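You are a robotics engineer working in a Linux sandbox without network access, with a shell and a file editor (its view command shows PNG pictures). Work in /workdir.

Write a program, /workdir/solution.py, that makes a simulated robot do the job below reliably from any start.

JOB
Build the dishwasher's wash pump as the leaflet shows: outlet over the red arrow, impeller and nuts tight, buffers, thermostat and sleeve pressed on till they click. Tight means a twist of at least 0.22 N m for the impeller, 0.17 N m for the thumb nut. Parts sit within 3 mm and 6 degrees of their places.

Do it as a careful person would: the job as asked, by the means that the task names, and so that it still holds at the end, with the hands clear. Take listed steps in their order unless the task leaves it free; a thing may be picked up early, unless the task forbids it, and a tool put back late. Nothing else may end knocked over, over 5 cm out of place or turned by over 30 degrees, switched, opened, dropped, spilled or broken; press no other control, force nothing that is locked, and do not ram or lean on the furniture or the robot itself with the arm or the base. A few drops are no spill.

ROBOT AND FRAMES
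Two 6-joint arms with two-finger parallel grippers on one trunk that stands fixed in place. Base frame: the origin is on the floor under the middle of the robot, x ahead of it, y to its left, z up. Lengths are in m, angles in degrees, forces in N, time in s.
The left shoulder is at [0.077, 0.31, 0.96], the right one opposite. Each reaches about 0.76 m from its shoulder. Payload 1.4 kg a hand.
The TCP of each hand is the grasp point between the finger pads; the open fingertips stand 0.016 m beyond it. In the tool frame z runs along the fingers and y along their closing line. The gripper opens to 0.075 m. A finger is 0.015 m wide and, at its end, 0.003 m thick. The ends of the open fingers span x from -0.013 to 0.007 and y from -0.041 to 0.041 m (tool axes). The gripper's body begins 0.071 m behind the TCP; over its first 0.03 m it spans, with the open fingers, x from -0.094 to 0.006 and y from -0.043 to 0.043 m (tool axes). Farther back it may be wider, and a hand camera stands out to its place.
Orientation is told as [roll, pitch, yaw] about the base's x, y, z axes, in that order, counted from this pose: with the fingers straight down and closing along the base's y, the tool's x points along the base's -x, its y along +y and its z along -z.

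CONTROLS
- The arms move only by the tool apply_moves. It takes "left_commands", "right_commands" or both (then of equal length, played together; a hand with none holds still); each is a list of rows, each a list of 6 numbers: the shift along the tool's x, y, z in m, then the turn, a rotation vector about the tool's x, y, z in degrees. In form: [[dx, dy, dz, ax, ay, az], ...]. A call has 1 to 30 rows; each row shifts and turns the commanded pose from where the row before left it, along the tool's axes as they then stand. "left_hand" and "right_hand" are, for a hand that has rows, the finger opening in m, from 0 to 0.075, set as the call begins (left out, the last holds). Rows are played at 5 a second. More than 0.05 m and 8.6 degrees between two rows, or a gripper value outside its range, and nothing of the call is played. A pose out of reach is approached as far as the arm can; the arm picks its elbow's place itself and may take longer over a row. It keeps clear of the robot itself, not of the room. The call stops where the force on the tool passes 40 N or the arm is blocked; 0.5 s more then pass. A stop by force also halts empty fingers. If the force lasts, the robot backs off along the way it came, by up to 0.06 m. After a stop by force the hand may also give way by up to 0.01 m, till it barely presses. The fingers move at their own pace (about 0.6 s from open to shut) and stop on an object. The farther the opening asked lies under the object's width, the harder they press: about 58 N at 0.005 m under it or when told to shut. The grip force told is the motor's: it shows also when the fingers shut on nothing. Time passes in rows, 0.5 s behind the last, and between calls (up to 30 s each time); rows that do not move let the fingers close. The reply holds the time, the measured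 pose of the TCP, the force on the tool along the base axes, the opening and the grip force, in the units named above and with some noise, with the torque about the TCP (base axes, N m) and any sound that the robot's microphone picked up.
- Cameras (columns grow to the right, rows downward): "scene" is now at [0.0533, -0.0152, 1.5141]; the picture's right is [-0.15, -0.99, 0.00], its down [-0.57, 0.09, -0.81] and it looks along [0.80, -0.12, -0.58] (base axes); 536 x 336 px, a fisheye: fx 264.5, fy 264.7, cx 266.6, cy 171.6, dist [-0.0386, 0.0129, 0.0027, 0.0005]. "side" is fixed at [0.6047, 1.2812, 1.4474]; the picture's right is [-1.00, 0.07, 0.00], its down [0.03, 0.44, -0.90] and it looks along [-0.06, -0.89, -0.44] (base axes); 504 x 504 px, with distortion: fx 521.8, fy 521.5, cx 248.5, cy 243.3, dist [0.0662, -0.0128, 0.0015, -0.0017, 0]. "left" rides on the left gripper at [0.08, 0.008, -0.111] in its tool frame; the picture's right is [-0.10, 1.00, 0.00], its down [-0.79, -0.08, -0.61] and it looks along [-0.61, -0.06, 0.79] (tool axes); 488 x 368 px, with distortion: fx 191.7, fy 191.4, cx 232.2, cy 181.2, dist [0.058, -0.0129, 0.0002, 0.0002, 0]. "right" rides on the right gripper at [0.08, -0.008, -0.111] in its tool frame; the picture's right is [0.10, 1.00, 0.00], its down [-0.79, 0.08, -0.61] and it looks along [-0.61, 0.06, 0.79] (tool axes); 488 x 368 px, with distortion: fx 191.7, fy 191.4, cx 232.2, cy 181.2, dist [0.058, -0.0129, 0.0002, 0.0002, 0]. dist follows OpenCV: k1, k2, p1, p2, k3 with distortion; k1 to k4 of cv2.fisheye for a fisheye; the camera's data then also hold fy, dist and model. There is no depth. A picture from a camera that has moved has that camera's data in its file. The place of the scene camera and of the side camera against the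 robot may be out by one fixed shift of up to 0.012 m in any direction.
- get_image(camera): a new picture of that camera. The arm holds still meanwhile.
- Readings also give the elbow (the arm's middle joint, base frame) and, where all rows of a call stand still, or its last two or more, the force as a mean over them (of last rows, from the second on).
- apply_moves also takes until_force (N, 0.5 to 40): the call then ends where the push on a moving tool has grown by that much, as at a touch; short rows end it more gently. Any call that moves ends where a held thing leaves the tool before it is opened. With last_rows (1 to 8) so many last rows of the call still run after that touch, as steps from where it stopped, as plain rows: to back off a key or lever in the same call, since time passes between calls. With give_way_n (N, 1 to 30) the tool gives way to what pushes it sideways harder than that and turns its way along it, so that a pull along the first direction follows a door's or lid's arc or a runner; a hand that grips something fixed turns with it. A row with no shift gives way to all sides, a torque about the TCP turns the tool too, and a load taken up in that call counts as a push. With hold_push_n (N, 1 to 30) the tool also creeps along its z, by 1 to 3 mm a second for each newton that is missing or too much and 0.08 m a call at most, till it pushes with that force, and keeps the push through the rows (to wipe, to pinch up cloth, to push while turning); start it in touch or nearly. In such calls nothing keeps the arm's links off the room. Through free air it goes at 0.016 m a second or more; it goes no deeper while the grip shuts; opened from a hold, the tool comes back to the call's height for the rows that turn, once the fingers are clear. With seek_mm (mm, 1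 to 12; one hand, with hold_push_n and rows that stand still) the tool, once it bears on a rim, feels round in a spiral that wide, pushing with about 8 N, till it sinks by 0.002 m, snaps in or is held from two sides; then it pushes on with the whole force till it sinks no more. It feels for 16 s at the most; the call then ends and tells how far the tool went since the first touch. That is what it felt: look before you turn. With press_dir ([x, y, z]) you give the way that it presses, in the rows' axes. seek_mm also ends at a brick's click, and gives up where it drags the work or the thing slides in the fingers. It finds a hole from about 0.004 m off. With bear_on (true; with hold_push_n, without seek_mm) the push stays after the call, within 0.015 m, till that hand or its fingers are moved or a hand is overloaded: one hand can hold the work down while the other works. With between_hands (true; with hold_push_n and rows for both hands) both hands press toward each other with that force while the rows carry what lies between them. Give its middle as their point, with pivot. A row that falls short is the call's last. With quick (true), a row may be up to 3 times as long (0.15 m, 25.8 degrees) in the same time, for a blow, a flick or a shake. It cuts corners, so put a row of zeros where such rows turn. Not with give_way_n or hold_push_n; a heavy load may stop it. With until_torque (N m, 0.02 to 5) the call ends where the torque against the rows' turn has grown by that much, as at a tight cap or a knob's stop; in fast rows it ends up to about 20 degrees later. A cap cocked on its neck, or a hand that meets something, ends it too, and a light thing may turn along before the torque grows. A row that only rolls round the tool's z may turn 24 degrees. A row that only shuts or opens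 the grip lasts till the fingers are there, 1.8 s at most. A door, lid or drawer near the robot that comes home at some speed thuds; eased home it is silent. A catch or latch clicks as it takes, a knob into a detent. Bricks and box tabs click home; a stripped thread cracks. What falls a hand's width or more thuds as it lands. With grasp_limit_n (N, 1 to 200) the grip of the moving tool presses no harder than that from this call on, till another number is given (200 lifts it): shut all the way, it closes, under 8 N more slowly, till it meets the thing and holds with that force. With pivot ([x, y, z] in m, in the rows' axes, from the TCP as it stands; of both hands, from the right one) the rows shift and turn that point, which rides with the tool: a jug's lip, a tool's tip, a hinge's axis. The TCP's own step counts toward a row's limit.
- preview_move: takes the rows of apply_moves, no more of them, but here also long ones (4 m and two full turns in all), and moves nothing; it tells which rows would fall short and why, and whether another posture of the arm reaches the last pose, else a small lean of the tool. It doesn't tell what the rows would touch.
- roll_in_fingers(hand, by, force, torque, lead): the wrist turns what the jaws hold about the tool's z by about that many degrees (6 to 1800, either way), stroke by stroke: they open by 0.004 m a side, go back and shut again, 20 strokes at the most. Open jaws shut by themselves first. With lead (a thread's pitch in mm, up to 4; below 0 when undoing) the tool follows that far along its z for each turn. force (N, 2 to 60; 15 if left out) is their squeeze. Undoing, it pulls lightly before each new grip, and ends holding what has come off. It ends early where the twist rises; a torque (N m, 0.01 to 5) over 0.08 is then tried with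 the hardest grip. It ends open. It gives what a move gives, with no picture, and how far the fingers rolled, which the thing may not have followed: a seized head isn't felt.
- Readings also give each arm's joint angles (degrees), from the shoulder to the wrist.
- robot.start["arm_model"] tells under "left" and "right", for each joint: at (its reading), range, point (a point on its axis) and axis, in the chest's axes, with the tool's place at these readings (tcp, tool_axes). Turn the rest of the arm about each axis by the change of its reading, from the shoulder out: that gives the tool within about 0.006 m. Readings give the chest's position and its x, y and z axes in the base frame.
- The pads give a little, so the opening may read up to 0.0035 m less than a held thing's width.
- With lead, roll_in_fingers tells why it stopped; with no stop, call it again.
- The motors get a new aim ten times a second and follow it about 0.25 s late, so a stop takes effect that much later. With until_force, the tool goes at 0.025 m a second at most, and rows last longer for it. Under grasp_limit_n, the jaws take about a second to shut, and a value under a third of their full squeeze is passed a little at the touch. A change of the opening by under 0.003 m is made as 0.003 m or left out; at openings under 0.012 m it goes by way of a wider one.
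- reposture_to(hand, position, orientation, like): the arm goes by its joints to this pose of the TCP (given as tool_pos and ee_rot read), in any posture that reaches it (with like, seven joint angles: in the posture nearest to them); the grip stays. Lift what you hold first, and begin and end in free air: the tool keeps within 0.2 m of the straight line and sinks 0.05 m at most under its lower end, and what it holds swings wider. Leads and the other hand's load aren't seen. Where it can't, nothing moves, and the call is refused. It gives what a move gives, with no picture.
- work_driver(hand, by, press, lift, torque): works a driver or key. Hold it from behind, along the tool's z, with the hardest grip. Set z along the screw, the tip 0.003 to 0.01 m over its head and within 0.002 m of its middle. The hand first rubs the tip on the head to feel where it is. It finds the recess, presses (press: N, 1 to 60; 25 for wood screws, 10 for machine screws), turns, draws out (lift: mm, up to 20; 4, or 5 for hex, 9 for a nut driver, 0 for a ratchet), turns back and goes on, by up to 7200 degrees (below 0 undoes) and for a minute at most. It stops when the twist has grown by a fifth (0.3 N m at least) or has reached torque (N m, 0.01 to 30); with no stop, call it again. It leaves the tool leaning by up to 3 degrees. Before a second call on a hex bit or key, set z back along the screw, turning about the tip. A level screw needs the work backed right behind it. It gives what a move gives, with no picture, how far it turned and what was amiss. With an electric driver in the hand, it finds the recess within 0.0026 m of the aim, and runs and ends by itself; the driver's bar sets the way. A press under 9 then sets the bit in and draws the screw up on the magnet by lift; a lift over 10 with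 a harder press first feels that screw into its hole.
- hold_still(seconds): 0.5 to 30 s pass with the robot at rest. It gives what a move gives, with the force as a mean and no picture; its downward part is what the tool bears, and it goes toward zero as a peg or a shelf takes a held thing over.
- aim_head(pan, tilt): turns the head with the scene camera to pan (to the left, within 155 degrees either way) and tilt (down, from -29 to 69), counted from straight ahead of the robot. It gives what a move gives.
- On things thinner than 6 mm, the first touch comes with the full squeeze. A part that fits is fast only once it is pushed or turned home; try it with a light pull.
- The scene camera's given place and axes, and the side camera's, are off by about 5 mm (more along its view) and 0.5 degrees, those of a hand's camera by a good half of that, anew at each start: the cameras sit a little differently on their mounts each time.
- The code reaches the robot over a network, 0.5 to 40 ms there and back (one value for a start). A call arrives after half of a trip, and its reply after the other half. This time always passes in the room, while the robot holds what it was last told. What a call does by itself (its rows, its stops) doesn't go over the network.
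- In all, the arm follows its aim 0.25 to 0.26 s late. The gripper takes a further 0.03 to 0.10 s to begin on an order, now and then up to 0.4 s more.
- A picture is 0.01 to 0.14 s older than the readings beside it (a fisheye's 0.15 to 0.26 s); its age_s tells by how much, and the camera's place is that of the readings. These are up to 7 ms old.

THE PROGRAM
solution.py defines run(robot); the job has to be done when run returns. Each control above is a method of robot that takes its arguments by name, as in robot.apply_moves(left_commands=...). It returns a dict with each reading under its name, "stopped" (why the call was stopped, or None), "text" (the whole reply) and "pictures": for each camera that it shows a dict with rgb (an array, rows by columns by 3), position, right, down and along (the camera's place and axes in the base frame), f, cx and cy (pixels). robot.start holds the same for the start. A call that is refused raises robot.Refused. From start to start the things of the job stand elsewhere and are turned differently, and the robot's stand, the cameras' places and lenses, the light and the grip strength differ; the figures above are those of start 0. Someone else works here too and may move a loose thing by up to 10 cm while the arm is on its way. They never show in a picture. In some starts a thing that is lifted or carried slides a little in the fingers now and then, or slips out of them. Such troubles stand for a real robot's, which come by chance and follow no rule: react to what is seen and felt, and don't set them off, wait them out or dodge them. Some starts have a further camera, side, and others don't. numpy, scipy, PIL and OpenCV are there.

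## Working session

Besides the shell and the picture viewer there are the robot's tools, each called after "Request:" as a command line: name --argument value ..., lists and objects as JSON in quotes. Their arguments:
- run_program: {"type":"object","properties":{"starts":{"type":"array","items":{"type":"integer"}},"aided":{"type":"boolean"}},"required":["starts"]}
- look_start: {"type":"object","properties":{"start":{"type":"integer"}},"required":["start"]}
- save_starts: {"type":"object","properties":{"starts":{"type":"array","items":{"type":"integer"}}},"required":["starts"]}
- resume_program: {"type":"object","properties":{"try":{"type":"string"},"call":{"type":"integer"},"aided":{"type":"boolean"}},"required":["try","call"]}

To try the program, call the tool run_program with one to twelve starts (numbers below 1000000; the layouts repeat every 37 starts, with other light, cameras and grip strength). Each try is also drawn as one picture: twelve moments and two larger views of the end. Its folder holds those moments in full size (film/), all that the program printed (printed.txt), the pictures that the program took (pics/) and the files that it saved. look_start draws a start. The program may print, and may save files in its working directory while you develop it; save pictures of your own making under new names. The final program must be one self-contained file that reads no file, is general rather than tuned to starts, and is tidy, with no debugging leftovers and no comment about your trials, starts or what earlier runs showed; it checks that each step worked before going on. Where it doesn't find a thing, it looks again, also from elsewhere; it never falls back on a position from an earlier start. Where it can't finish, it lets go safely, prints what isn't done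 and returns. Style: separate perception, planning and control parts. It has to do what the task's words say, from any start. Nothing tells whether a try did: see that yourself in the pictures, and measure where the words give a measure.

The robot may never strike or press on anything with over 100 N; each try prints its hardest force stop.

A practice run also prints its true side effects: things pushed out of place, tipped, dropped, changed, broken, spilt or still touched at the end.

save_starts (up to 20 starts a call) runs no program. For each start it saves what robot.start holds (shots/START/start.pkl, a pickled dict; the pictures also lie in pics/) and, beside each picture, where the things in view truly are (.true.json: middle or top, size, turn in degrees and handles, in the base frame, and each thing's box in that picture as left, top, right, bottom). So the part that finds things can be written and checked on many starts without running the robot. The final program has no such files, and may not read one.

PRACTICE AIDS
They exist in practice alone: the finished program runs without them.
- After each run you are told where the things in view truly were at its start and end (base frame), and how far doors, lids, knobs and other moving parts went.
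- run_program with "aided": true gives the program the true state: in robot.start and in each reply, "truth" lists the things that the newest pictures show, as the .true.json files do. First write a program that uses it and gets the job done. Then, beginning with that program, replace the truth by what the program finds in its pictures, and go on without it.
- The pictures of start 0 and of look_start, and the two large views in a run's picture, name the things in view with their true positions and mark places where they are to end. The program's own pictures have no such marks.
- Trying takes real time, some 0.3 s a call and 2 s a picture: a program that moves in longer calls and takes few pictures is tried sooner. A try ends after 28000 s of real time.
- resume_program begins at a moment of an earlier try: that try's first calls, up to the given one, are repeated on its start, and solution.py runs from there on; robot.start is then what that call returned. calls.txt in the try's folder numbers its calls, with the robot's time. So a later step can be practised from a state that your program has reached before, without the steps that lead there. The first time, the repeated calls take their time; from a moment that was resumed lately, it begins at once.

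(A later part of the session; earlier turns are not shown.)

```bash
cd /workdir; sed -n 1,330p src/f_plan.py
```

```text
# =============================================================================================
# Planning: grips, viewpoints and routes that the arms can reach without touching anything
# =============================================================================================

PINCH = np.array([2., 0, 16.5])  # the point between the fingertips that is set on a part's axis
TOE = np.array([5.5, 0, 16.5])  # the fingertips' lowest corner when the hand leans forward
# How a part is held: its width, the fingertips' height on it, the squeeze (N), the room that
# each finger leaves on the way down, how far to the side of the part's axis the fingers close,
# and, for rubber that has to stay round, how little they close into it.
Hold = namedtuple('Hold', 'width tip squeeze room aside nip', defaults=(6., 0., 0.))
HOLDS = {
    'motor': Hold(7.7, 62, 50), 'buffer': Hold(22, 7, 40), 'capacitor': Hold(28, 34, 30),
    'slinger': Hold(15, 3.3, 10, 3.5, nip=2.2), 'seal plate': Hold(29.6, 5.3, 45),
    'seal seat': Hold(20.6, 7, 35), 'spring seal': Hold(23, 4, 40), 'impeller': Hold(52, 4, 34),
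    'gasket': Hold(4.5, -.8, 20, aside=43), 'heater tube': Hold(72, 17, 30),
    'guide ring': Hold(72, 5, 20), 'housing': Hold(29, 55, 50), 'nut': Hold(24, 5, 60),
    'sleeve': Hold(5.5, 31, 20, 5, aside=16.2), 'thermostat': Hold(14, 19, 55),
    'clamp ring': Hold(44, 2.5, 8),
}
# How a tipped part is held; its `tip` is the place on its axis that the pads are set on.
TIPPED_HOLDS = {
    'buffer': Hold(22.6, 10, 30), 'capacitor': Hold(28, 28, 30), 'slinger': Hold(24, 1.5, 10, 4, nip=3),
    'seal seat': Hold(20.6, 6, 30), 'spring seal': Hold(23, 9, 35), 'impeller': Hold(52, 8.5, 34),
    'nut': Hold(24, 9.5, 40), 'sleeve': Hold(37.8, 20, 10, nip=6),
}
PAD = np.array([-.5, 0, 13.])  # the point of the pads about which a tipped part is righted
RIGHTING_LEANS = np.array([-34, -27, -18, 0, 20, 30, 38, 45]) * DEG
LEANS = np.array([15, 8, 22, 29, 36, 42]) * DEG
HEADINGS = np.arange(0, 360, 15) * DEG
LEAST_GAP, LEAST_MARGIN, TRAVEL_GAP, ARM_GAP = 2., 4., 14., 15.
HOVER = 45.  # height from which a hand comes straight down on its work
DRAG = 70.  # the longest way that the motor is drawn without a look at it
ROW_SHIFT, ROW_TURN = 46., 8.2 * DEG
NO_POINTS = np.empty((0, 3))

# Where a part is to go: its pose on a base; the heights over that pose at which it is threaded
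# onto or into something, and at which it is clear of everything; how far the hand must be free
# to turn it; the height at which it is let go because the fingers find no room below; and how
# hard it is pushed (N).
Seat = namedtuple('Seat', 'base local gate clear twist drop push', defaults=(0., 0., 0., 0., 0.))
Plan = namedtuple('Plan', 'score side grip seat')


def is_endwise(grip):
    """Do the fingers close along the part's axis?"""
    return abs(grip[2, 1]) > .7


def hold_for(name, there, grip):
    if is_endwise(grip):
        return Hold(SHAPES[name].height, 0, 15)
    return TIPPED_HOLDS[name] if name in TIPPED_HOLDS and is_tipped(there) else HOLDS[name]


def opening_for(hold, room=6.):
    return min(hold.width + 2 * min(room, hold.room), FULL_OPENING)


def hover_for(name):
    return max(HOVER, SHAPES[name].height + 15 - HOLDS[name].tip)


def grip_on(name, heading, lean, aside=0.):
    """A tool pose in the frame of an upright part."""
    tips = pose(Z * (HOLDS[name].tip + 4.5 * abs(np.sin(lean))), hand_axes(heading, lean))
    return tips @ pose(Y * aside - PINCH)


def grips_on(name, there):
    """Tool poses in the frame of a part that rests at this pose. Grips under one key differ
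    only by a turn that leaves the part looking the same."""
    hold, folds = HOLDS[name], SHAPES[name].folds
    if is_lying(there):
        middle = pose(transform(there, Z * hold.tip) - 5.2 * Z)
        for way, lean in itertools.product((1, -1), range(-30, 45, 10)):
            tips = middle @ pose(axes=hand_axes(bearing(way * there[:3, 2]), lean * DEG))
            yield (way, lean), inverse(there) @ raised(tips, 5 * abs(np.sin(lean * DEG))) @ pose(-PINCH)
        return
    for heading, lean, aside in itertools.product(HEADINGS, LEANS, {hold.aside, -hold.aside}):
        kind = round(heading / DEG) % (360 // folds) if folds else 0
        yield (kind, lean, aside), grip_on(name, heading, lean, aside)


def righting_grips(name, there):
    """Tool poses in the frame of a tipped part whose fingers close across its axis, at their
    lowest and a little higher. Grips under one key differ only by a turn about the axis."""
    middle = transform(there, Z * TIPPED_HOLDS[name].tip)
    headings = [bearing(way * there[:3, 2]) for way in (1, -1)] if is_lying(there) else HEADINGS
    for heading, lean, higher in itertools.product(headings, RIGHTING_LEANS, (0, 2.5)):
        tool = pose(middle + Z * higher, hand_axes(heading, lean)) @ pose(-PAD)
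        yield (heading * is_lying(there), lean, higher), inverse(there) @ tool


def rescue_grips(name, there):
    """Tool poses in the frame of a hemmed-in part that are good only for moving it elsewhere:
    higher than usual, leaning backward, or by the two ends of one that lies on its side."""
    for lean, higher in itertools.product(np.arange(-28, 43, 14) * DEG, (0, 2, 4)):
        if is_lying(there):
            middle = transform(there, SHAPES[name].middle) + Z * (higher - 5.2 + 5 * abs(np.sin(lean)))
            for way, beside in itertools.product((90 * DEG, -90 * DEG), (-3, 0, 3)):
                tips = pose(middle, hand_axes(bearing(there[:, 2]) + way, lean)) @ pose(X * beside)
                yield (way, lean, higher), inverse(there) @ tips @ pose(-PINCH)
        elif not is_tipped(there) and (SHAPES[name].radius < 30 or not higher):
            for heading in HEADINGS:
                yield (lean, higher), raised(grip_on(name, heading, lean, HOLDS[name].aside), higher)


def releases(name, grip, opening, tilts):
    """The ways to let go of a held part so that it comes to rest at one of these tilts, the
    gentlest first: how rough each is, and the part's pose then over a spot at the origin."""
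    corners = np.concatenate([transform(inverse(shift), hull.corners) for hull, shift in gripper_pieces(opening)])
    ways, shape = [], SHAPES[name]
    doubt = (28 if np.diff(rest_tilts(name)).max(initial=0) > 100 * DEG else 10) * DEG
    for lean in np.arange(-78, 67, 3) * DEG:
        tool = pose(axes=hand_axes(0, lean))
        there = tool @ inverse(grip)
        rests = {rest_tilt(name, tilt_of(there) + leeway) for leeway in (-doubt, doubt)}
        if len(rests) == 1 and min(rests) in tilts:
            foot = transform(there, shape.cloud)[:, 2].min()
            floor = min(foot, np.min(transform(tool, corners)[:, 2] - np.where(corners[:, 2] > 5, .5, 5)))
            shift = transform(there, shape.middle) * (1, 1, 0) + Z * floor
            ways.append((abs(tilt_of(there) - min(rests)) / (5 * DEG) + (foot - floor) / 3, pose(-shift) @ there))
    return sorted(ways, key=lambda way: way[0])


def stations(length):
    """Shares of a way that is `length` rows long, with short steps at both ends."""
    result, left = [], length
    for stride in itertools.chain((.12, .45), itertools.repeat(.9)):
        if result and left < .03:
            break
        result.insert(0, left)
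        left -= stride
    return np.array([result[0] / 3] * bool(result[0] > .45) + result) / length


def rows_between(a, b):
    gap = difference(b, a)
    return max(norm(gap[:3]) / ROW_SHIFT, norm(gap[3:]) / ROW_TURN, 1e-6)


def arm_balls(side, q, opening):
    """Balls (x, y, z, radius) that enclose an arm."""
    tool, places, axes = chain(side, q)
    links = np.r_[np.linspace(places[1], places[2], 5), np.linspace(places[2], places[3], 7),
                  places[4] + np.outer([0, 76], axes[4])]
    hand = np.array([(-44, 0, -120, 42), (88, 0, -117, 30), (40, 0, -120, 24)] + [
        (x, way * y, z, r) for way in (1, -1) for x, y, z, r in (
            (-18, 30, -68, 34), (-68, 30, -64, 36), (-18, opening / 2 + 4, -28, 26),
            (-3, opening / 2, 4, 14))])
    radii = np.repeat([44., 52., 42.], [5, 7, 2])
    return np.r_[np.c_[links, radii], np.c_[transform(tool, hand[:, :3]), hand[:, 3]]]


def gap_between(balls, others):
    return np.min(norm(balls[:, None, :3] - others[:, :3]) - balls[:, 3:] - others[:, 3])


def body_gap(side, q):
    """How far a forearm and its hand stay clear of the robot's trunk and deck."""
    balls = arm_balls(side, q, 50)[8:]
    nearest = np.clip(balls[:, :3], DECK.corners.min(axis=0), DECK.corners.max(axis=0))
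    return min(gap_between(balls, TRUNK) + 8, np.min(norm(balls[:, :3] - nearest) - balls[:, 3]) - 2)


def pushing_aim(side, q, push):
    """The aim of an arm that pushes down with so many newtons; it, too, must be a free pose."""
    return q + lead_for(side, q, -Z * push, PINCH)


class Obstacles:
    """The things on the bench as a cloud of points, with the table and the leaflet."""

    def __init__(self, world, ignore=(), floor=0.):
        self.world, self.floor = world, floor  # floor: a layer over the table that is kept out of
        self.points = np.concatenate([NO_POINTS] + [
            transform(world.pose(thing), thing.shape.cloud) for thing in world.found()
            if thing not in ignore and not isinstance(thing.parent, Hand)])

    def gap(self, tool, pieces, load=NO_POINTS, fingertips=0.):
        """The least distance to anything from hulls and a load's points that ride with the tool.
        The fingertips may come nearer to the table by the given length."""
        world, load = self.world, transform(tool, load)
        corners = np.concatenate([transform(tool @ inverse(shift), hull.corners)
                                  for hull, shift in pieces] + [load])
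        above = corners[:, 2] - world.support_height(corners) - self.floor
        above[norm(transform(inverse(tool), corners)[:, ::2] - PINCH[::2]) < 12] += fingertips
        x, y, z = transform(inverse(world.pose(world.bench)), corners).T
        leaflet = np.max([LEAFLET_FOOT + .15 * z - x, abs(y) - LEAFLET_SIDE, z - LEAFLET_TOP], axis=0)
        near = self.points[np.all((self.points > corners.min(axis=0) - 30)
                                  & (self.points < corners.max(axis=0) + 30), axis=1)]
        gap = min(above.min(), leaflet.min(), 30, cloud_gap(near, tool, pieces))
        if len(load) and len(near):
            gap = min(gap, cKDTree(near).query(load, distance_upper_bound=30)[0].min() - 2)
        return gap

    def closing_gap(self, tool, hold):
        """The least distance of the fingers from anything else while they close on a part."""
        return min(self.gap(raised(tool, 2), gripper_pieces(opening_for(hold, room)), fingertips=8.5)
                   for room in (0, 3, 6))


def cloud_gap(points, tool, pieces):
    local = transform(inverse(tool), points)
    return min(hull.distance(transform(shift, local)).min(initial=99) for hull, shift in pieces)


class Planner:
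    """Chooses how to do each move; it moves nothing."""

    def __init__(self, world):
        self.world, self.arm_gap = world, ARM_GAP
        self.failures = []  # tool poses in which a grip has not worked

    def body(self, side):
        """The hulls of a hand as it is now, and the points of what it holds."""
        hand = self.world.hands[side]
        load = [transform(thing.local, thing.shape.cloud[::3])
                for thing in self.world.things if thing.parent is hand]
        return gripper_pieces(hand.opening), np.concatenate([NO_POINTS] + load)

    def margin(self, side, tools):
        """How far the poses lie within the arm's reach and clear of the robot's body."""
        least = np.inf
        for tool in tools:
            q, margin = self.world.joints_for(side, tool)
            least = min(least, margin)
            if least < LEAST_MARGIN:
                break
            least = min(least, body_gap(side, q))
        return least

    def tool_score(self, side, tool, opening, obstacles, rise, push=0.):
        """How good a pose is to work and push in and to rise from; None if it can't be taken."""
        margin = self.margin(side, [tool, raised(tool, rise)])
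        if push and margin >= LEAST_MARGIN:
            margin = min(margin, body_gap(side, pushing_aim(side, self.world.joints_for(side, tool)[0], push)) + 4)
        if margin < LEAST_MARGIN:
            return None
        pieces = gripper_pieces(opening)
        room = min(obstacles.gap(raised(tool, 2.5), pieces, fingertips=8),
                   obstacles.gap(raised(tool, 20), pieces))
        if room < LEAST_GAP:
            return None
        return 3 * np.log(min(room, 10)) + 1.5 * np.log(min(margin, 25))

    def strain(self, side, tool):
        """How far an arm is from its middle posture, and from the lean and the short reach at
        which it is stiffest."""
        return (.8 * abs(self.world.joints_for(side, tool)[0][4:]).sum() + 5 * abs(tilt_of(-tool) - LEANS[0])
                + (norm((tool[:3, 3] - shoulder(side))[:2]) / 330) ** 2)

    def picking(self, side, name, grip, there, obstacles):
        """How good a grip is for taking up a part that rests at this pose; None if it won't do."""
        tool, hold = there @ grip, hold_for(name, there, grip)
        score = self.tool_score(side, tool, opening_for(hold), obstacles, hover_for(name))
        if score is None or obstacles.closing_gap(tool, hold) < 1:
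            return None
        points, pieces = transform(there, SHAPES[name].cloud), gripper_pieces(opening_for(hold))
        if min(cloud_gap(points, raised(tool, z), pieces) for z in (0, 8, 16)) < (2 if name == 'motor' else -1.5):
            return None
        failed = sum(norm((tool - other)[:3, 3]) < 25 and abs(tool[:3, 1] @ other[:3, 1]) > .94
                     for other in self.failures)
        return score - self.strain(side, tool) - 6 * failed

    def still_free(self, side, thing, grip):
        """Does a planned grip still do, now that it is better known where the thing rests?"""
        world, there = self.world, self.world.pose(thing)
        if self.margin(side, [there @ grip]) < 0:
            return False
        return thing.parent is not world.bench or Obstacles(world, world.family(thing)).closing_gap(
            there @ grip, hold_for(thing.name, there, grip)) > .2

    def picks(self, name, there, grips, obstacles, sides=SIGN):
        """For each hand the best of each kind of grip, as plans without a seat."""
        best = {}
        for (kind, grip), side in itertools.product(grips, sides):
            score = self.picking(side, name, grip, there, obstacles)
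            if score is not None and ((side, kind) not in best or score > best[side, kind].score):
                best[side, kind] = Plan(score, side, grip, None)
        return list(best.values())

    def placing(self, side, name, grip, seat, obstacles):
        """The best of a seat's equivalent turns for a part held with this grip, and its score."""
        folds, best = SHAPES[name].folds, (None, None)
        if tilt_of(seat.local) > .1 or name == 'motor':
            turns = [0]
        elif folds and seat.base is not self.world.bench:
            turns = np.arange(folds) * 2 * np.pi / folds
        else:
            turns = HEADINGS
        above, rise = self.world.pose(seat.base), seat.clear + 20 - seat.drop
        for turn in turns:
            local = seat.local @ turned(Z * turn)
            scores = []
            for twist in np.linspace(0, seat.twist, 1 + int(abs(seat.twist) / .5)):
                tool = raised(above @ local @ turned(Z * twist), seat.drop) @ grip
                scores.append(self.tool_score(side, tool, opening_for(HOLDS[name], 4), obstacles, rise, seat.push))
                if scores[-1] is None:
                    break
            if scores[-1] is not None:
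                score = min(scores) - self.strain(side, above @ local @ grip)
                if best[0] is None or score > best[0]:
                    best = score, seat._replace(local=local)
        return best

    def transfer(self, thing, there, seat, sides=SIGN):
        """The best way for one hand to bring a part from this pose to a seat, or None."""
        obstacles, plans = Obstacles(self.world, self.world.family(thing)), []
        for pick in self.picks(thing.name, there, grips_on(thing.name, there), obstacles, sides):
            score, chosen = self.placing(pick.side, thing.name, pick.grip, seat, obstacles)
            if chosen:
                plans.append(pick._replace(score=pick.score + score, seat=chosen))
        return max(plans, key=lambda plan: plan.score, default=None)

    def drawing(self, place, turn):
        """The next pull of the motor toward a place on the bench; None if none is needed or will do.
        Each hand tends to turn it its own way, so a turn that it has taken calls for the other."""
        motor = self.world.motor
        way = (place - motor.local[:3, 3]) * (1, 1, 0)
        for most in (10 * DEG, 20 * DEG) if norm(way) > 25 else ():
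            seat = Seat(self.world.bench, pose(way / np.ceil(norm(way) / DRAG)) @ motor.local)
            plan = self.transfer(motor, self.world.pose(motor), seat, [s for s in SIGN if SIGN[s] * turn < most])
            if plan:
                return plan
        return None

    def touch(self, thing, spots, opening, push):
        """The best way to set the fingertips on a thing, or None. Each spot is a point in the
        thing's frame, a heading of the hand in the room and a bonus."""
```

```bash
cd /workdir; sed -n 330,590p src/f_plan.py
```

```text
        thing's frame, a heading of the hand in the room and a bonus."""
        there, plans = self.world.pose(thing), []
        obstacles = Obstacles(self.world, [thing] + [thing.parent] * (thing.parent is not self.world.motor))
        for side, (spot, heading, bonus), lean in itertools.product(SIGN, spots, LEANS):
            tool = pose(transform(there, spot), hand_axes(heading, lean)) @ pose(-TOE)
            score = self.tool_score(side, tool, opening, obstacles, HOVER, push)
            if score is not None:
                plans.append(Plan(score + bonus - 2 * self.strain(side, tool), side, inverse(there) @ tool, None))
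        return max(plans, key=lambda plan: plan.score, default=None)

    def twist_range(self, side, thing, tool_at):
        """The angles between which a hand can turn a part on its seat, with a half turn at most."""
        obstacles, ends = Obstacles(self.world, [thing]), [0., 0.]
        for _, (k, step) in itertools.product(range(17), enumerate((-10 * DEG, 10 * DEG))):
            if ends[1] - ends[0] < 175 * DEG and self.tool_score(
                    side, tool_at(ends[k] + step, 0), opening_for(HOLDS[thing.name], 5), obstacles, 8) is not None:
                ends[k] += step
        return ends

    def free_places(self, thing, towards):
        """Clear, level places on the bench for a part, those nearest to a point first."""
        world = self.world
        grid = np.stack(np.meshgrid(np.arange(TABLE_FRONT, LEAFLET_FOOT, 10.),
                                    np.arange(-450, 451, 10.), 0), -1).reshape(-1, 3)
        grid = grid[grid[:, 0] > TABLE_FRONT + thing.shape.radius + 12]
        spots, radius = transform(world.pose(world.bench), grid), max(thing.shape.radius, thing.shape.height / 2)
        spots[:, 2] = world.support_height(spots)
        others = Obstacles(world, [thing] + world.trays).points[:, :2]
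        room = cKDTree(others).query(spots[:, :2])[0] - radius
        free = (room > 12) & (world.motor_margin(spots) < -radius - 12) & (abs(world.tray_margin(spots)) > radius + 14)
        spots, cost = spots[free], (norm((spots - towards)[:, :2]) - 3 * np.minimum(room, 40))[free]
        while len(spots):
            best = spots[cost.argmin()]
            yield best
            apart = norm(spots - best) > 45
            spots, cost = spots[apart], cost[apart]

    def detour(self, thing, seat):
        """A move to a free place from which the part can go on to its seat, or None."""
        world, there = self.world, self.world.pose(thing)
        ways = resting_ways(thing.name)
        rests = ways[0][::3] if is_lying(there) else ways[-1][:1]
        for towards in ((330, 0, 0), (380, 260, 0), (380, -260, 0)):
            for spot in itertools.islice(self.free_places(thing, towards), 4):
                for rest in rests:
                    local = inverse(world.pose(world.bench)) @ pose(spot) @ rest
                    if is_lying(there):
                        spin = np.arctan2(there[2, 1], there[2, 0]) - np.arctan2(local[2, 1], local[2, 0])
                        local = local @ turned(-Z * spin)
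                    plan = self.transfer(thing, there, Seat(world.bench, local))
                    if plan and self.transfer(thing, world.pose(world.bench) @ plan.seat.local, seat):
                        return plan
        return None

    def setting_down(self, side, grip, opening, release, spots, obstacles):
        """The best seat on the bench for a part that is let go in this way, and its score. A part
        that stays on its side is best laid across the arm, where it is easy to take up again."""
        world, best = self.world, (None, None)
        for (rank, spot), heading in itertools.product(enumerate(spots), HEADINGS):
            there = pose(spot) @ turned(Z * heading) @ release
            score = self.tool_score(side, there @ grip, opening, obstacles, HOVER)
            if score is not None:
                along = abs(there[:3, 2] @ polar(1, bearing(spot - shoulder(side))))
                score -= self.strain(side, there @ grip) + .3 * rank + 4 * along * is_lying(there)
                if best[0] is None or score > best[0]:
                    best = score, Seat(world.bench, inverse(world.pose(world.bench)) @ there)
        return best

    def places_near_arm(self, side, thing, count):
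        return list(itertools.islice(self.free_places(thing, (390, 270 * SIGN[side], 0)), count))

    def righting(self, thing):
        """The best way to set a tipped part down nearer to upright or, failing that, at a place
        where that is easier; None if it can't be taken up at all."""
        there, obstacles = self.world.pose(thing), Obstacles(self.world, [thing])
        picks = self.picks(thing.name, there, righting_grips(thing.name, there), obstacles)
        spots = {side: self.places_near_arm(side, thing, 5) for side in SIGN}
        tilts, now = rest_tilts(thing.name), rest_tilt(thing.name, tilt_of(there))
        opening = opening_for(TIPPED_HOLDS[thing.name])
        for goals, roughest in ((tilts[tilts < now], 8 if is_lying(there) else 40), ([now], 8)):
            ways = [(pick.score / 2 - roughness, pick, release) for pick in picks
                    for roughness, release in releases(thing.name, pick.grip, opening, goals)[:3]
                    if roughness < roughest]
            for score, pick, release in sorted(ways, key=lambda way: -way[0])[:24]:
                seat = self.setting_down(pick.side, pick.grip, opening, release, spots[pick.side], obstacles)[1]
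                if seat:
                    return pick._replace(score=score, seat=seat)
        return None

    def rescue(self, thing):
        """The best way to move a part that no usual grip takes to a free place, or None."""
        name, there, obstacles = thing.name, self.world.pose(thing), Obstacles(self.world, [thing])
        release = grounded(name, pose(-transform(there, thing.shape.middle)) @ there)
        picks = self.picks(name, there, rescue_grips(name, there), obstacles)
        for pick in sorted(picks, key=lambda pick: (there @ pick.grip)[2, 3] / 2 - pick.score)[:6]:
            seat = self.setting_down(pick.side, pick.grip, opening_for(hold_for(name, there, pick.grip)), release,
                                     self.places_near_arm(pick.side, thing, 5), obstacles)[1]
            if seat:
                return pick._replace(seat=seat)
        return None

    def clearing(self, thing):
        """A loose part that lies close to this one, and a plan that moves it away; or None."""
        world = self.world

        def gap(other):
            return norm((world.place(other) - world.place(thing))[:2]) - other.shape.radius - thing.shape.radius

        for other in sorted((part for part in world.parts if part is not thing and part.parent is world.bench
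                             and not is_tipped(part.local) and gap(part) < 25), key=gap):
            for spot in itertools.islice(self.free_places(other, world.place(other)), 8):
                if norm(spot - world.place(thing)) > other.shape.radius + thing.shape.radius + 45:
                    seat = Seat(world.bench, inverse(world.pose(world.bench)) @ pose(spot))
                    plan = self.transfer(other, world.pose(other), seat)
                    if plan:
                        return other, plan
        return None

    def straight(self, side, start, goal, pace=1.):
        """Joint path along a straight line between two true tool poses."""
        solved = [self.world.joints_for(side, between(start, goal, share))
                  for share in stations(rows_between(start, goal) / pace)]
        if min(margin for _, margin in solved) < -6:
            raise Crowded('a pose is out of reach')
        return [q for q, _ in solved]

    def swing(self, side, start, goal):
        """Joint path on which all joints turn in step."""
        tools = [forward(side, q) for q in np.linspace(start, goal, 7)]
        length = 6 * max(rows_between(a, b) for a, b in zip(tools, tools[1:]))
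        return [start + share * (goal - start) for share in stations(length)]

    def arms_gap(self, side, q):
        other = self.world.hands[OTHER[side]]
        return gap_between(arm_balls(side, q, self.world.hands[side].opening),
                           arm_balls(other.side, other.q, other.opening))

    def keep_apart(self, paths):
        """Do the arms stay clear of each other when they follow their paths together?"""
        if len(paths) < 2:
            return True
        balls = [[arm_balls(side, q, FULL_OPENING) for q in path] for side, path in paths.items()]
        return all(gap_between(*(own[min(k, len(own) - 1)] for own in balls)) > self.arm_gap
                   for k in range(max(map(len, balls))))

    def above(self, side, tool, level):
        """The pose at a higher level over a tool pose, drawn in or out as the arm's reach asks."""
        inward = polar(1, bearing(shoulder(side) - tool[:3, 3]))
        lifted = raised(tool, max(level - tool[2, 3], 0))
        for shift in (0, 10, -10, 20, -20, 35, -35, 50, -50) if level > tool[2, 3] + HOVER else (0,):
            if self.world.joints_for(side, pose(inward * shift) @ lifted)[1] > -4 * (not shift):
                return pose(inward * shift) @ lifted
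        return None

    def route(self, side, goal):
        """Joint path up, across and down to a tool pose, as low as is safe; None if none is."""
        world, hand = self.world, self.world.hands[side]
        unseen = max((part.shape.height for part in world.parts if part.parent is None), default=0)
        start, body, obstacles = world.pose(hand), self.body(side), Obstacles(world, floor=unseen)
        apart = min(self.arm_gap, self.arms_gap(side, hand.q) - 1)
        off_body = min(0, body_gap(side, hand.q) - 1)
        roomiest, ends = (LEAST_GAP + 2, None), [start, goal]
        for level in min(start[2, 3], goal[2, 3]) + np.r_[0:301:25]:
            higher = [self.above(side, end, level) for end in (start, goal)]
            ends = [old if new is None else new for old, new in zip(ends, higher)]
            first, last = (world.joints_for(side, end)[0] for end in ends)
            across, room = np.linspace(first, last, int(2 * rows_between(*ends)) + 2), np.inf
            for q in across[np.argsort(np.arange(len(across)) * .618 % 1)][::-1]:
                room = min(room, obstacles.gap(world.tool_at(side, q), *body))
                if room <= roomiest[0]:
                    break
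            else:
                up = self.straight(side, start, ends[0]) if ends[0][2, 3] > start[2, 3] else []
                down = self.straight(side, ends[1], goal) if ends[1][2, 3] > goal[2, 3] else []
                path = up + self.swing(side, first, last) + down
                if all(self.arms_gap(side, q) > apart and body_gap(side, q) > off_body for q in path):
                    roomiest = room, path
                    if room > TRAVEL_GAP:
                        break
        return roomiest[1]

    def aimed(self, side, target, distance, heading, lean, ahead=14 * DEG, aside=0., roll=0.):
        """The tool pose in which the hand's camera has the target at the given angles from z."""
        axes = hand_axes(heading, lean) @ rotation(Z * roll)
        sight = axes @ rotation(X * aside) @ rotation(-Y * ahead) @ Z
        return pose(target - distance * sight - axes @ self.world.cameras[side].local[:3, 3], axes)

    def viewpoint(self, side, target, distance, turn=0., least_lean=0.):
        """A pose from which a hand's camera looks at the target as steeply as it can."""
        obstacles, body = Obstacles(self.world), self.body(side)
        heading = .6 * bearing(target - shoulder(side)) + turn
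        for farther, lean in itertools.product((0, 50, 100), np.arange(least_lean, 62 * DEG, 5 * DEG)):
            tool = self.aimed(side, target, distance + farther, heading, lean)
            if self.margin(side, [tool]) > 8 and obstacles.gap(tool, *body) > 25:
                return tool
        return None

    def lookout(self, side, thing, tools, elsewhere=False):
        """A pose from which one hand watches what the other holds, if asked not from where it is.
        `tools` are the poses that the other hand takes in its work, the most delicate one first."""
        world, worker = self.world, self.world.hands[OTHER[side]]
        joints = [world.joints_for(worker.side, tool)[0] for tool in tools]
        balls = np.concatenate([arm_balls(worker.side, q, worker.opening + 10) for q in joints])
        there = tools[0] @ inverse(world.pose(worker)) @ world.pose(thing)
        target = there[:3, 3]
        own_sight = target - transform(tools[0], world.cameras[worker.side].local[:3, 3])
        radial, now = bearing(target - shoulder(side)), world.pose(world.hands[side])
        choices = [(now, 1.15)] + [
            (self.aimed(side, target, distance, radial + turn * DEG, lean * DEG, 8 * DEG,
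                        aside * DEG, roll * DEG), 1.)
            for distance, turn, lean, (aside, roll) in itertools.product(
                (175, 210, 250, 310), range(-75, 76, 25), (25, 42, 58),
                ((0, 0), (30, 0), (-30, 0), (0, 60), (0, -60)))]
        ranked, sight_now = [], target - world.place(world.cameras[side])
        for tool, bonus in choices:
            q, margin = world.joints_for(side, tool)
            if margin > 6 and gap_between(arm_balls(side, q, FULL_OPENING), np.r_[balls, TRUNK[:1]]) > self.arm_gap + 8:
                sight = target - transform(tool, world.cameras[side].local[:3, 3])
                if not elsewhere or sine_between(sight, sight_now) > .35:
                    ranked.append((bonus * sine_between(sight, own_sight) * 200 / norm(sight), tool))
        obstacles, pieces, best = Obstacles(world), gripper_pieces(FULL_OPENING), (.15, None)
        for score, tool in sorted(ranked, key=lambda r: -r[0]):
            if score > best[0] and self.margin(side, [tool]) > 6 and obstacles.gap(tool, pieces) > 20:
                camera = tool @ world.cameras[side].local
                shown = self.share_shown(thing.shape, there, camera, [
                    (tools[0], gripper_pieces(worker.opening)), (tool, gripper_pieces(FULL_OPENING, False))])
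                best = max(best, (score * shown, tool), key=lambda r: r[0])
        return best[1]

    def in_sight(self, side, thing):
        """Would a hand's camera show a thing well from where it is?"""
        world = self.world
        camera = world.pose(world.cameras[side])
        grippers = [(world.pose(hand), gripper_pieces(hand.opening, hand.side != side))
                    for hand in world.hands.values()]
        return (norm(world.place(thing) - camera[:3, 3]) < 370
                and self.share_shown(thing.shape, world.pose(thing), camera, grippers) > .15)

    @staticmethod
    def share_shown(shape, there, camera, grippers):
        """How much of a part's edges a camera would see past the grippers."""
        eye = transform(inverse(there), camera[:3, 3])
        points = shape.edges(eye, .02)[0]
        points = transform(there, points[~shape.hides(points, eye)])
        seen = transform(inverse(camera), points)
        shown = np.all(abs(seen[:, :2]) < seen[:, 2:] * (1.05, .82), axis=1)
        for tool, pieces in grippers:
            for hull, shift in pieces:
                local = shift @ inverse(tool)
                shown &= ~hull.hides(transform(local, points), transform(local, camera[:3, 3]), .8)
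        return shown.mean()
```

```bash
cd /workdir; cat src/i_skills.py
```

```text
# =============================================================================================
# Skills: taking, threading, pressing and screwing
# =============================================================================================

LEADING = {'housing': 41.}  # height on a part of the holes that are threaded, if not at its foot
FIRM_PUSH = 34.  # N as read, for what has to click
SNUG = .17  # N m as read, from which a thread no longer runs freely
TIGHT = {'impeller': .22, 'nut': .17}  # N m
FRICTION_TORQUE = .16  # N m that the arm's friction may add to a reading


def threading_height(seat):
    """The height under which a part counts as threaded; a long way down is tried out farther."""
    return seat.gate - (3.2 if seat.gate < 25 else 9)


class Builder(Mover):
    """What the hands do with the parts."""

    def __init__(self, robot):
        super().__init__(robot)
        self.origins = {}  # where on the bench each part was last taken up

    def approach(self, side, thing, grip, opening, leeway=1.):
        """Brings the fingers down to a pose on a thing that rests somewhere.
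        False if the thing turns out to lie elsewhere, or so that the pose won't do."""
        world, planned, merit = self.world, self.world.pose(thing), 0

        def miss(height):
            goal = raised(world.pose(thing) @ grip, height)
            return difference(goal @ pose(PINCH), self.tool(side) @ pose(PINCH))

        def correct(height, tries, free):
            urge = np.zeros(6)
            for _ in range(tries):
                twist = miss(height) * (1, 1, 1, free, free, 0)
                if norm(twist[:2]) < leeway and abs(twist[2]) < 1:
                    break
                self.creep(side, transform(self.tool(side), PINCH), twist + urge, free=free)
                stuck = (abs(miss(height)) > .7 * abs(twist)) * (not free)
                urge[:3] = np.clip(((urge + .7 * miss(height)) * stuck)[:3], -6, (6, 6, 0))
                if not free and self.rig.force(side)[2] > 12:
                    break

        top = transform(planned, thing.shape.cloud)[:, 2].max()
        clear = max(top + 6 - transform(planned @ grip, PINCH)[2], 9)
        for height, move in ((max(HOVER, clear + 9), self.go), (clear, self.slide)):
            move(side, raised(world.pose(thing) @ grip, height), opening=opening)
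            merit = max(merit, self.look(side, thing).get(thing, 0))
            moved = difference(world.pose(thing), planned) if thing.parent else np.full(6, np.inf)
            if norm(moved[:3]) > 12 or norm(moved[3:]) > 15 * DEG or thing is world.motor and merit < SEEN:
                return False
        if merit < GONE or not self.planner.still_free(side, thing, grip):
            return False
        correct(clear - 2, 3, True)
        if leeway < 1:
            self.look(side, thing)
            correct(clear - 4, 3, True)
            correct(max(clear - 8, 0), 1, False)
        if miss(0)[2] < -3:
            self.slide(side, pose(miss(0)[:3]) @ self.tool(side), .5, free=False)
        leeway = 1.5
        for tries in (4, 2):
            correct(0, tries, False)
            note('at grip', thing.name, miss(0)[:3], miss(0)[3:] / DEG, self.rig.force(side))
            if miss(0)[2] > -3 and norm(miss(0)[:2]) < 3.5:
                return True
            if self.rig.force(side)[2] > 8:
                break
        self.give_up_grip(side, thing, 'the fingers do not get to the %s')

    def give_up_grip(self, side, thing, message):
        """A grip has not worked: the thing may lie otherwise than it seemed to, and another grip is due."""
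        thing.fallen = True
        self.planner.failures.append(self.tool(side))
        raise Trouble(message % thing.name)

    def pick(self, side, thing, grip):
        """Takes hold of a thing that rests somewhere. False if it turns out to lie elsewhere."""
        hold = hold_for(thing.name, self.world.pose(thing), grip)
        if not self.approach(side, thing, grip, opening_for(hold), min(1., (opening_for(hold) - hold.width) / 6)):
            return False
        if thing.parent is self.world.bench:
            self.origins[thing] = thing.local
        thing.unspin(self.world.relative(self.world.hands[side], thing.parent) @ inverse(grip))
        self.world.known = {}
        self.take_hold(side, thing)
        return True

    def nip(self, side, hold):
        """Closes the fingers just a little into a piece of rubber; returns their opening."""
        asked = wanted = hold.width - hold.nip
        for retry in range(6):
            if retry:
                self.rig.grip(side, hold.width + 3.5)
            width = self.rig.grip(side, asked, hold.squeeze)
            note('nip', asked, width, self.rig.reply[side + '_finger_force'])
            if abs(width - wanted) < 1:
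                break
            asked += .5 * np.sign(wanted - width)
        return width

    def take_hold(self, side, thing):
        """Shuts the fingers on a thing, which centres it between them."""
        world, hand = self.world, self.world.hands[side]
        grip = world.relative(hand, thing)
        hold = hold_for(thing.name, world.pose(thing), grip)
        try:
            width = self.nip(side, hold) if hold.nip else self.rig.grip(side, 0, hold.squeeze)
        except Trouble:
            if hand.opening < hold.width + 1.5:
                hand.width = max(hand.opening, hold.width - 4)
                world.put(thing, hand, inverse(grip), spread(2, 2, 3, 3))
            self.planner.failures.append(self.tool(side))
            raise
        note('gripped', thing.name, width, self.rig.reply[side + '_finger_force'])
        if not max(hold.width - 7, 1) < width < hold.width + 1.5:
            self.rig.grip(side, opening_for(hold))
            self.give_up_grip(side, thing, 'the fingers did not close on the %s')
        hand.width = width
        world.attach(thing, hand)
        world.loosen(thing, np.r_[.4, 2, .2, np.array([2, .5, 2]) * DEG], 6 * DEG)
        if is_endwise(grip):
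            return
        if hold.nip:
            thing.shape = thing.shape.squashed(thing.local[1, :3], width / hold.width)
        axis = thing.local[:3, 2]
        level = rotation(np.cross(axis, axis * (1, 0, 1)))
        aside = hold.aside * np.sign(thing.local[1, 3])
        goal = pose(thing.local[:3, 3] * (1, 0, 1) + Y * aside, level @ thing.local[:3, :3])
        world.constrain(thing, hand, goal, [1, 3 if abs(axis[2]) > abs(axis[0]) else 5],
                        np.array([.2 + .02 * hold.aside, (.5 + .05 * hold.aside) * DEG]))

    def check_hold(self, side, thing, merit=1.):
        """The fingers shut when a part slips out; a lightly nipped one has to be seen."""
        hand = self.world.hands[side]
        if hand.opening < hand.width - 3 or HOLDS[thing.name].nip and merit < GONE * .7:
            raise Slipped('the %s slipped out of the fingers' % thing.name)

    def let_go(self, side, thing, seat):
        """Opens the fingers and leaves a thing where it is on its seat."""
        self.rig.grip(side, min(self.world.hands[side].opening + 10, FULL_OPENING))
        self.leave(thing, seat)

    def leave(self, thing, seat):
        """From now on a thing rests on its seat."""
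        world = self.world
        world.attach(thing, seat.base)
        if seat.base is world.bench:
            world.loosen(thing, spread(1, 4, 5, 1))
            world.constrain(thing, seat.base, seat.local, [2, 3, 4], spread(0, .2, .3, 0)[2:5])
        else:
            world.loosen(thing, spread(1.5, 1, 3, .5))
            goal = raised(self.as_turned(thing, seat).local, self.height(thing, seat))
            world.constrain(thing, seat.base, goal, [0, 1, 3, 4], spread(.8, 0, 1.5, 0)[[0, 1, 3, 4]])

    def as_turned(self, thing, seat):
        """Of a seat's equivalent turns, the one that a thing has now."""
        spin = spin_between(seat.local, self.world.relative(thing, seat.base))
        if thing.shape.folds:
            spin = wrap(spin * thing.shape.folds) / -thing.shape.folds + spin
        return seat._replace(local=seat.local @ turned(Z * spin))

    def offset(self, thing, seat, height=0.):
        """The twist that would bring a thing to this height over its seat, and the point on the
        thing for which it is told."""
        lead = pose(Z * LEADING.get(thing.name, 0))
        here = self.world.pose(thing) @ lead
        goal = self.world.pose(seat.base) @ self.as_turned(thing, seat).local
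        return difference(raised(goal, height) @ lead, here), here[:3, 3]

    def height(self, thing, seat):
        return -self.offset(thing, seat)[0][2]

    def threaded(self, thing, seat):
        """Is a thing on its way down its seat, so that it can't fall off?"""
        twist = self.offset(thing, seat)[0]
        return (norm(twist[:2]) < 5 and norm(twist[3:]) < 15 * DEG
                and -6 < -twist[2] < (seat.clear if seat.drop else threading_height(seat) + 1))

    def tool_over(self, thing, seat, height):
        """The pose of the hand that holds a thing at this height over its seat."""
        return raised(self.world.pose(seat.base) @ seat.local, height) @ inverse(thing.local)

    def lookout_for(self, side, thing, seat, elsewhere=False):
        """Where the other hand can watch a held thing go onto its seat; None if nowhere."""
        tools = [self.tool_over(thing, seat, height) for height in (seat.gate + 3, 0, seat.clear + HOVER)]
        tools += [self.tool_over(thing, seat._replace(local=seat.local @ turned(Z * share * seat.twist)), 0)
                  for share in (.5, 1)]
        return self.planner.lookout(OTHER[side], thing, tools, elsewhere)

    def bring(self, side, thing, seat):
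        """Carries a held thing over its seat, with the other hand's camera placed to watch.
        Tells whether the thing has got there, and whether the motor or what is on it shows."""
        world, other = self.world, OTHER[side]
        lookout = self.lookout_for(side, thing, seat)
        goals = {side: self.tool_over(thing, seat, seat.clear + 20)}
        if lookout is None or rows_between(lookout, self.tool(other)) > .01:
            goals[other] = self.parking(other) if lookout is None else lookout
        self.go_both(goals)
        self.check_hold(side, thing)
        world.loosen(thing, SLIDE)
        seen = [self.look(camera, thing, world.motor) for camera in SIGN if self.planner.in_sight(camera, thing)]
        self.check_hold(side, thing, max((merits.get(thing, 0) for merits in seen), default=1))
        twist = self.offset(thing, seat, seat.clear + 20)[0]
        pump = [merits[member] for merits in seen for member in world.family(world.motor)
                if member in merits and member.shape.radius > 30]
        note('brought', twist[:3], twist[3:] / DEG, [fmt(m.get(thing, -1)) for m in seen], [fmt(m) for m in pump])
        return norm(twist[3:]) < 12 * DEG and norm(twist[:3]) < 15, max(pump, default=1) > GONE

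    def steer(self, side, thing, seat, height, free=False):
        """One small move of a held thing toward a height on its seat's axis; how far it is left
        off that axis."""
        radius = 56. * bool(thing.shape.folds and seat.gate)
        twist, point = self.offset(thing, seat, height)
        twist[2] = min(twist[2], max(twist[2] - 1, 0))
        self.creep(side, point, twist, radius, free)
        self.check_hold(side, thing)
        twist = self.offset(thing, seat)[0]
        note('steer', height, 'h', -twist[2], twist[:2], twist[3:] / DEG, self.rig.force(side))
        return np.hypot(norm(twist[:2]), radius * twist[5])

    def sink(self, side, thing, seat, goal, stride, beyond=4.):
        """Lets a held thing down to a height, in strides so short that the soft arm presses only
        lightly on what stops it. True if it got there."""
        aim = height = self.height(thing, seat)
        while height > goal:
            aim = max(min(aim, height) - stride, goal - beyond, height - max(stride, 5))
            self.steer(side, thing, seat, aim, free=beyond < 2)
            before, height = height, self.height(thing, seat)
            if height > max(before - .5, goal) and before - aim > min(beyond, 4) - .1:
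                return False
        return True

    def align(self, side, thing, seat):
        """Brings a held thing exactly onto its seat's axis, a little over the gate."""
        self.sink(side, thing, seat, seat.gate + 9.5, 14, 1.5)
        for height, leeway in ((seat.gate + 5, .6), (seat.gate + 2.2, .3)):
            self.world.loosen(thing, SLIDE / 4)
            self.watch(thing)
            for _ in range(4):
                if self.steer(side, thing, seat, height, free=True) < leeway:
                    break

    def wiggle(self, side, thing, seat, reach):
        """Rubs a held thing to and fro on what it has caught on, till it sinks. True if it did."""
        start, pull = self.height(thing, seat), 1.2
        lead = transform(thing.local, Z * LEADING.get(thing.name, 0))
        for k in range(12):
            target = polar(reach * (.6 + k / 28), 2.6 * k)
            way = (target + self.offset(thing, seat)[0][:3]) * (1, 1, 0)
            way /= norm(way) + 1e-9
            swing = turned(Z * .4 * DEG * reach * np.sin(1.7 * k) * bool(thing.shape.folds))
            turn = self.as_turned(thing, seat)
            tool = self.tool_over(thing, turn._replace(local=turn.local @ swing), start - 1.5)
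            self.push(side, pose(target) @ tool, way * pull - Z * 2, lead)
            self.check_hold(side, thing)
            twist = self.offset(thing, seat)[0]
            note('wiggle', k, 'h', -twist[2], 'at', -twist[:2], 'for', target[:2], 'pull', pull, self.rig.force(side))
            if -twist[2] < start - 2.2:
                return True
            pull = np.clip(pull + .3 * (target + twist[:3]) @ way, 0, 4)
        return False

    def thread(self, side, thing, seat):
        """Gets a held thing onto or into what begins at its seat's gate."""
        for reach in (1.6, 2.2, 1.6, 3.):
            self.align(side, thing, seat)
            for rubbed in (False, True):
                if (self.sink(side, thing, seat, seat.gate - 3.2, 2.5)
                        and self.sink(side, thing, seat, threading_height(seat), 5)):
                    if rubbed or norm(self.offset(thing, seat)[0][:2]) > 2.5:
                        self.world.loosen(thing, SLIDE)
                        self.watch(thing)
                    if self.threaded(thing, seat):
                        note('THREADED', thing.name)
                        return
                if not self.wiggle(side, thing, seat, reach):
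                    break
            self.rig.ease(side)
            self.lift(side, max(seat.gate + 10 - self.height(thing, seat), 10), .5)
            self.look_anew(side, thing, seat)
        raise Trouble('the %s does not go on' % thing.name)

    def look_anew(self, side, thing, seat):
        """Doubts how a thing sits in the fingers, and has the other hand look from a new side."""
        self.world.loosen(thing, SLIDE * 3)
        self.watch(thing)
        lookout = self.lookout_for(side, thing, seat, elsewhere=True)
        if lookout is not None and self.travel(OTHER[side], lookout):
            self.watch(thing)

    def run_down(self, side, thing, seat, loose):
        """Lets a threaded part down as far as it goes; a `loose` one must get to its seat."""
        stride = 5 if HOLDS[thing.name].nip else 8
        for _ in range(3):
            if (self.sink(side, thing, seat, 1.2, stride) or not loose or self.height(thing, seat) < 3.7
                    or not self.wiggle(side, thing, seat, 1.6)):
                break
        note('down', self.height(thing, seat))

    def press(self, side, point, most, way=12.):
        """Pushes down at a point of the tool, harder and harder till something clicks, the push
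        reaches so many newtons, or the tool has come to rest beyond the expected way."""
        rig, start, clicks, force, felt, depth = self.rig, self.tool(side), self.rig.clicks, 3., 0., 0.
        if self.planner.arms_gap(side, pushing_aim(side, rig.arms[side].q, most)) < 2 * ARM_GAP + 10:
            self.park(OTHER[side])
        while max(force, felt) < most and rig.clicks == clicks:
            self.push(side, raised(start, -depth - 1.5), -Z * force, point)
            before, depth = depth, max(start[2, 3] - self.tool(side)[2, 3], 0)
            felt, room = norm(rig.force(side)), LONGEST_LEAD / rig.arms[side].lead() - 1
            if way + force / 6 < depth < before + 1.5 or depth > way + 10 or room < .03:
                break
            note('press', force, rig.force(side), difference(self.tool(side), start)[:3], difference(self.tool(side), start)[3:] / DEG)
            force += min(np.clip((most + 2 - felt) / 3, 1, 3.5 if depth < before + 3 else 1), room * force)
        rig.ease(side)
        note('eased', rig.force(side))

    def poke(self, thing, spots, opening, most):
        """Presses on a part with the fingertips."""
        plan = self.planner.touch(thing, spots, opening, most)
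        if plan is None:
            raise Trouble('the fingers find no way to the %s' % thing.name)
        note('poke', thing.name, plan.side, 'lean', tilt_of(-plan.grip) / DEG)
        side = plan.side
        if self.approach(side, thing, raised(plan.grip, 2.5), opening and opening + 7, .7):
            if opening:
                self.rig.grip(side, opening)
            for depth in (0, 1.5, 3, 4.5):
                here, goal = (tool @ pose(TOE) for tool in (self.tool(side), self.world.pose(thing) @ plan.grip))
                twist = difference(raised(goal, -depth), here) * (1, 1, 1, 0, 0, 0)
                note('feel', depth, twist[:3], self.rig.force(side))
                if depth and twist[2] < -3:
                    break
                self.creep(side, here[:3, 3], twist, free=False)
            self.press(side, TOE, most)
            self.world.loosen(thing, spread(.3, 3, 2, 0))
        return side

    def turn(self, side, path, force):
        """Follows the joint path of a turn while pushing down; the torque that is left at its end."""
        arm = self.rig.arms[side]
        aims = arm.aims_along(path)[0]
        pushing = [aim + lead_for(side, q, -Z * force, PINCH) for q, aim in zip(path, aims)]
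        self.rig.play({side: pushing + aims[-1:]}, quick=True)
        return self.rig.twist(side)

    def screw(self, side, thing, seat):
        """Screws a held part on, stroke by stroke, and tightens it. The squeeze is such that the
        fingers slip before the thread comes to harm. The hand ends up holding the part."""
        world, rig = self.world, self.rig
        seat, grip = self.as_turned(thing, seat), inverse(thing.local)

        def tool_at(angle, height):
            return raised(world.pose(seat.base) @ seat.local @ turned(Z * angle), height) @ grip

        def arc(start, end, height):
            return [world.joints_for(side, tool_at(start + share * (end - start), height))[0]
                    for share in stations(abs(end - start) / (2.9 * ROW_TURN))]

        low, high = self.planner.twist_range(side, thing, tool_at)
        note('range', low / DEG, high / DEG, 'lean', tilt_of(-self.tool(side)) / DEG)
        if high - low < 35 * DEG:
            raise Trouble('the hand has no room to turn the %s' % thing.name)
        if min(self.planner.arms_gap(side, q) for q in arc(low, high, 0)) < self.planner.arm_gap:
            self.park(OTHER[side])
        angle, total, strokes, snug_turn, torques = 0., 0., 0, 0., [0., 0.]
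        while min(torques[-2:]) < TIGHT[thing.name] + FRICTION_TORQUE:
            if total > 4500 * DEG:
                raise Trouble('the %s does not get tight' % thing.name)
            if angle < low + 5 * DEG:
                if strokes % 3 == 0:
                    self.look(side, thing)
                self.leave(thing, seat)
                rig.glide({side: [rig.arms[side].q] * 2 + arc(angle, high, self.height(thing, seat))},
                          opening=HOLDS[thing.name].width + 9, quick=True)
                self.take_hold(side, thing)
                angle, strokes = high, strokes + 1
            height = self.height(thing, seat)
            snug = (max(torques[-2:]) > SNUG or len(torques) < 4) and height < 3.5
            longest = (15 if snug else 95 if height < 2 else 360) * DEG
            step = (angle - low) / np.ceil((angle - low) / longest)
            try:
                torques.append(self.turn(side, arc(angle, angle - step, height - .5), 2.5 * (not snug)))
            except Slipped:
                rig.grip(side, opening_for(HOLDS[thing.name]))
                world.put(thing, seat.base, raised(seat.local, height), spread(.5, 1, .5, 0))
                raise
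            angle, total, snug_turn = angle - step, total + step, snug_turn + step * snug
            note('tighten' if snug else 'turn', total / DEG, 'h', self.height(thing, seat), 'tq', rig.reply[side + '_torque'], 'lag', difference(tool_at(angle, 0), self.tool(side))[[0, 1, 5]] / (1, 1, DEG), 'w', world.hands[side].opening, rig.reply[side + '_finger_force'], true_of(thing))
            if snug_turn > 240 * DEG and np.mean(torques[-8:]) > TIGHT[thing.name] + FRICTION_TORQUE / 2:
                break
        rig.ease(side)

    def drag(self, side, place):
        """Slides the held motor over the mat to a place, pulling as hard as that takes, and
        upward as well to ease its friction."""
        start = self.tool(side)
        way = (place - self.world.place(self.world.motor)) * (1, 1, 0)
        along, pull, done = way / norm(way), 9., 0.
        for _ in range(40):
            if done > norm(way) - 4 or pull > 19:
                break
            ahead = min(done + 10, norm(way))
            self.push(side, pose(along * ahead) @ start, (along + .7 * Z) * pull, PINCH)
            done = (self.tool(side) - start)[:3, 3] @ along
            pull += np.clip(.2 * (ahead - done), -2, 1.5)
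        note('dragged', done, norm(way), pull)
        self.push(side, pose(along * done) @ start, 0 * X, PINCH)

    def put_down(self, side, thing, seat):
        """Sets a held thing down on the bench."""
        self.go(side, self.tool_over(thing, seat, 18))
        self.check_hold(side, thing)
        self.look(side, thing)
        self.sink(side, thing, seat, -1, 6, 3)
        self.rig.ease(side)
        self.let_go(side, thing, seat)
        there = self.world.pose(self.world.bench) @ seat.local
        toppling = rest_tilt(thing.name, tilt_of(there)) - tilt_of(there)
        if thing.name in TIPPED and (is_tipped(there) or abs(toppling) > 4 * DEG):
            rest = turned(polar(toppling, bearing(there[:, 2]) + 90 * DEG)) @ there
            middle = transform(self.world.pose(thing), thing.shape.middle)
            self.world.lay(thing, self.world.set_over(thing, rest, middle), spread(4, .4, 1, 6))
            thing.fallen = True
        self.lift(side, hover_for(thing.name))
        self.look(side, thing)
```

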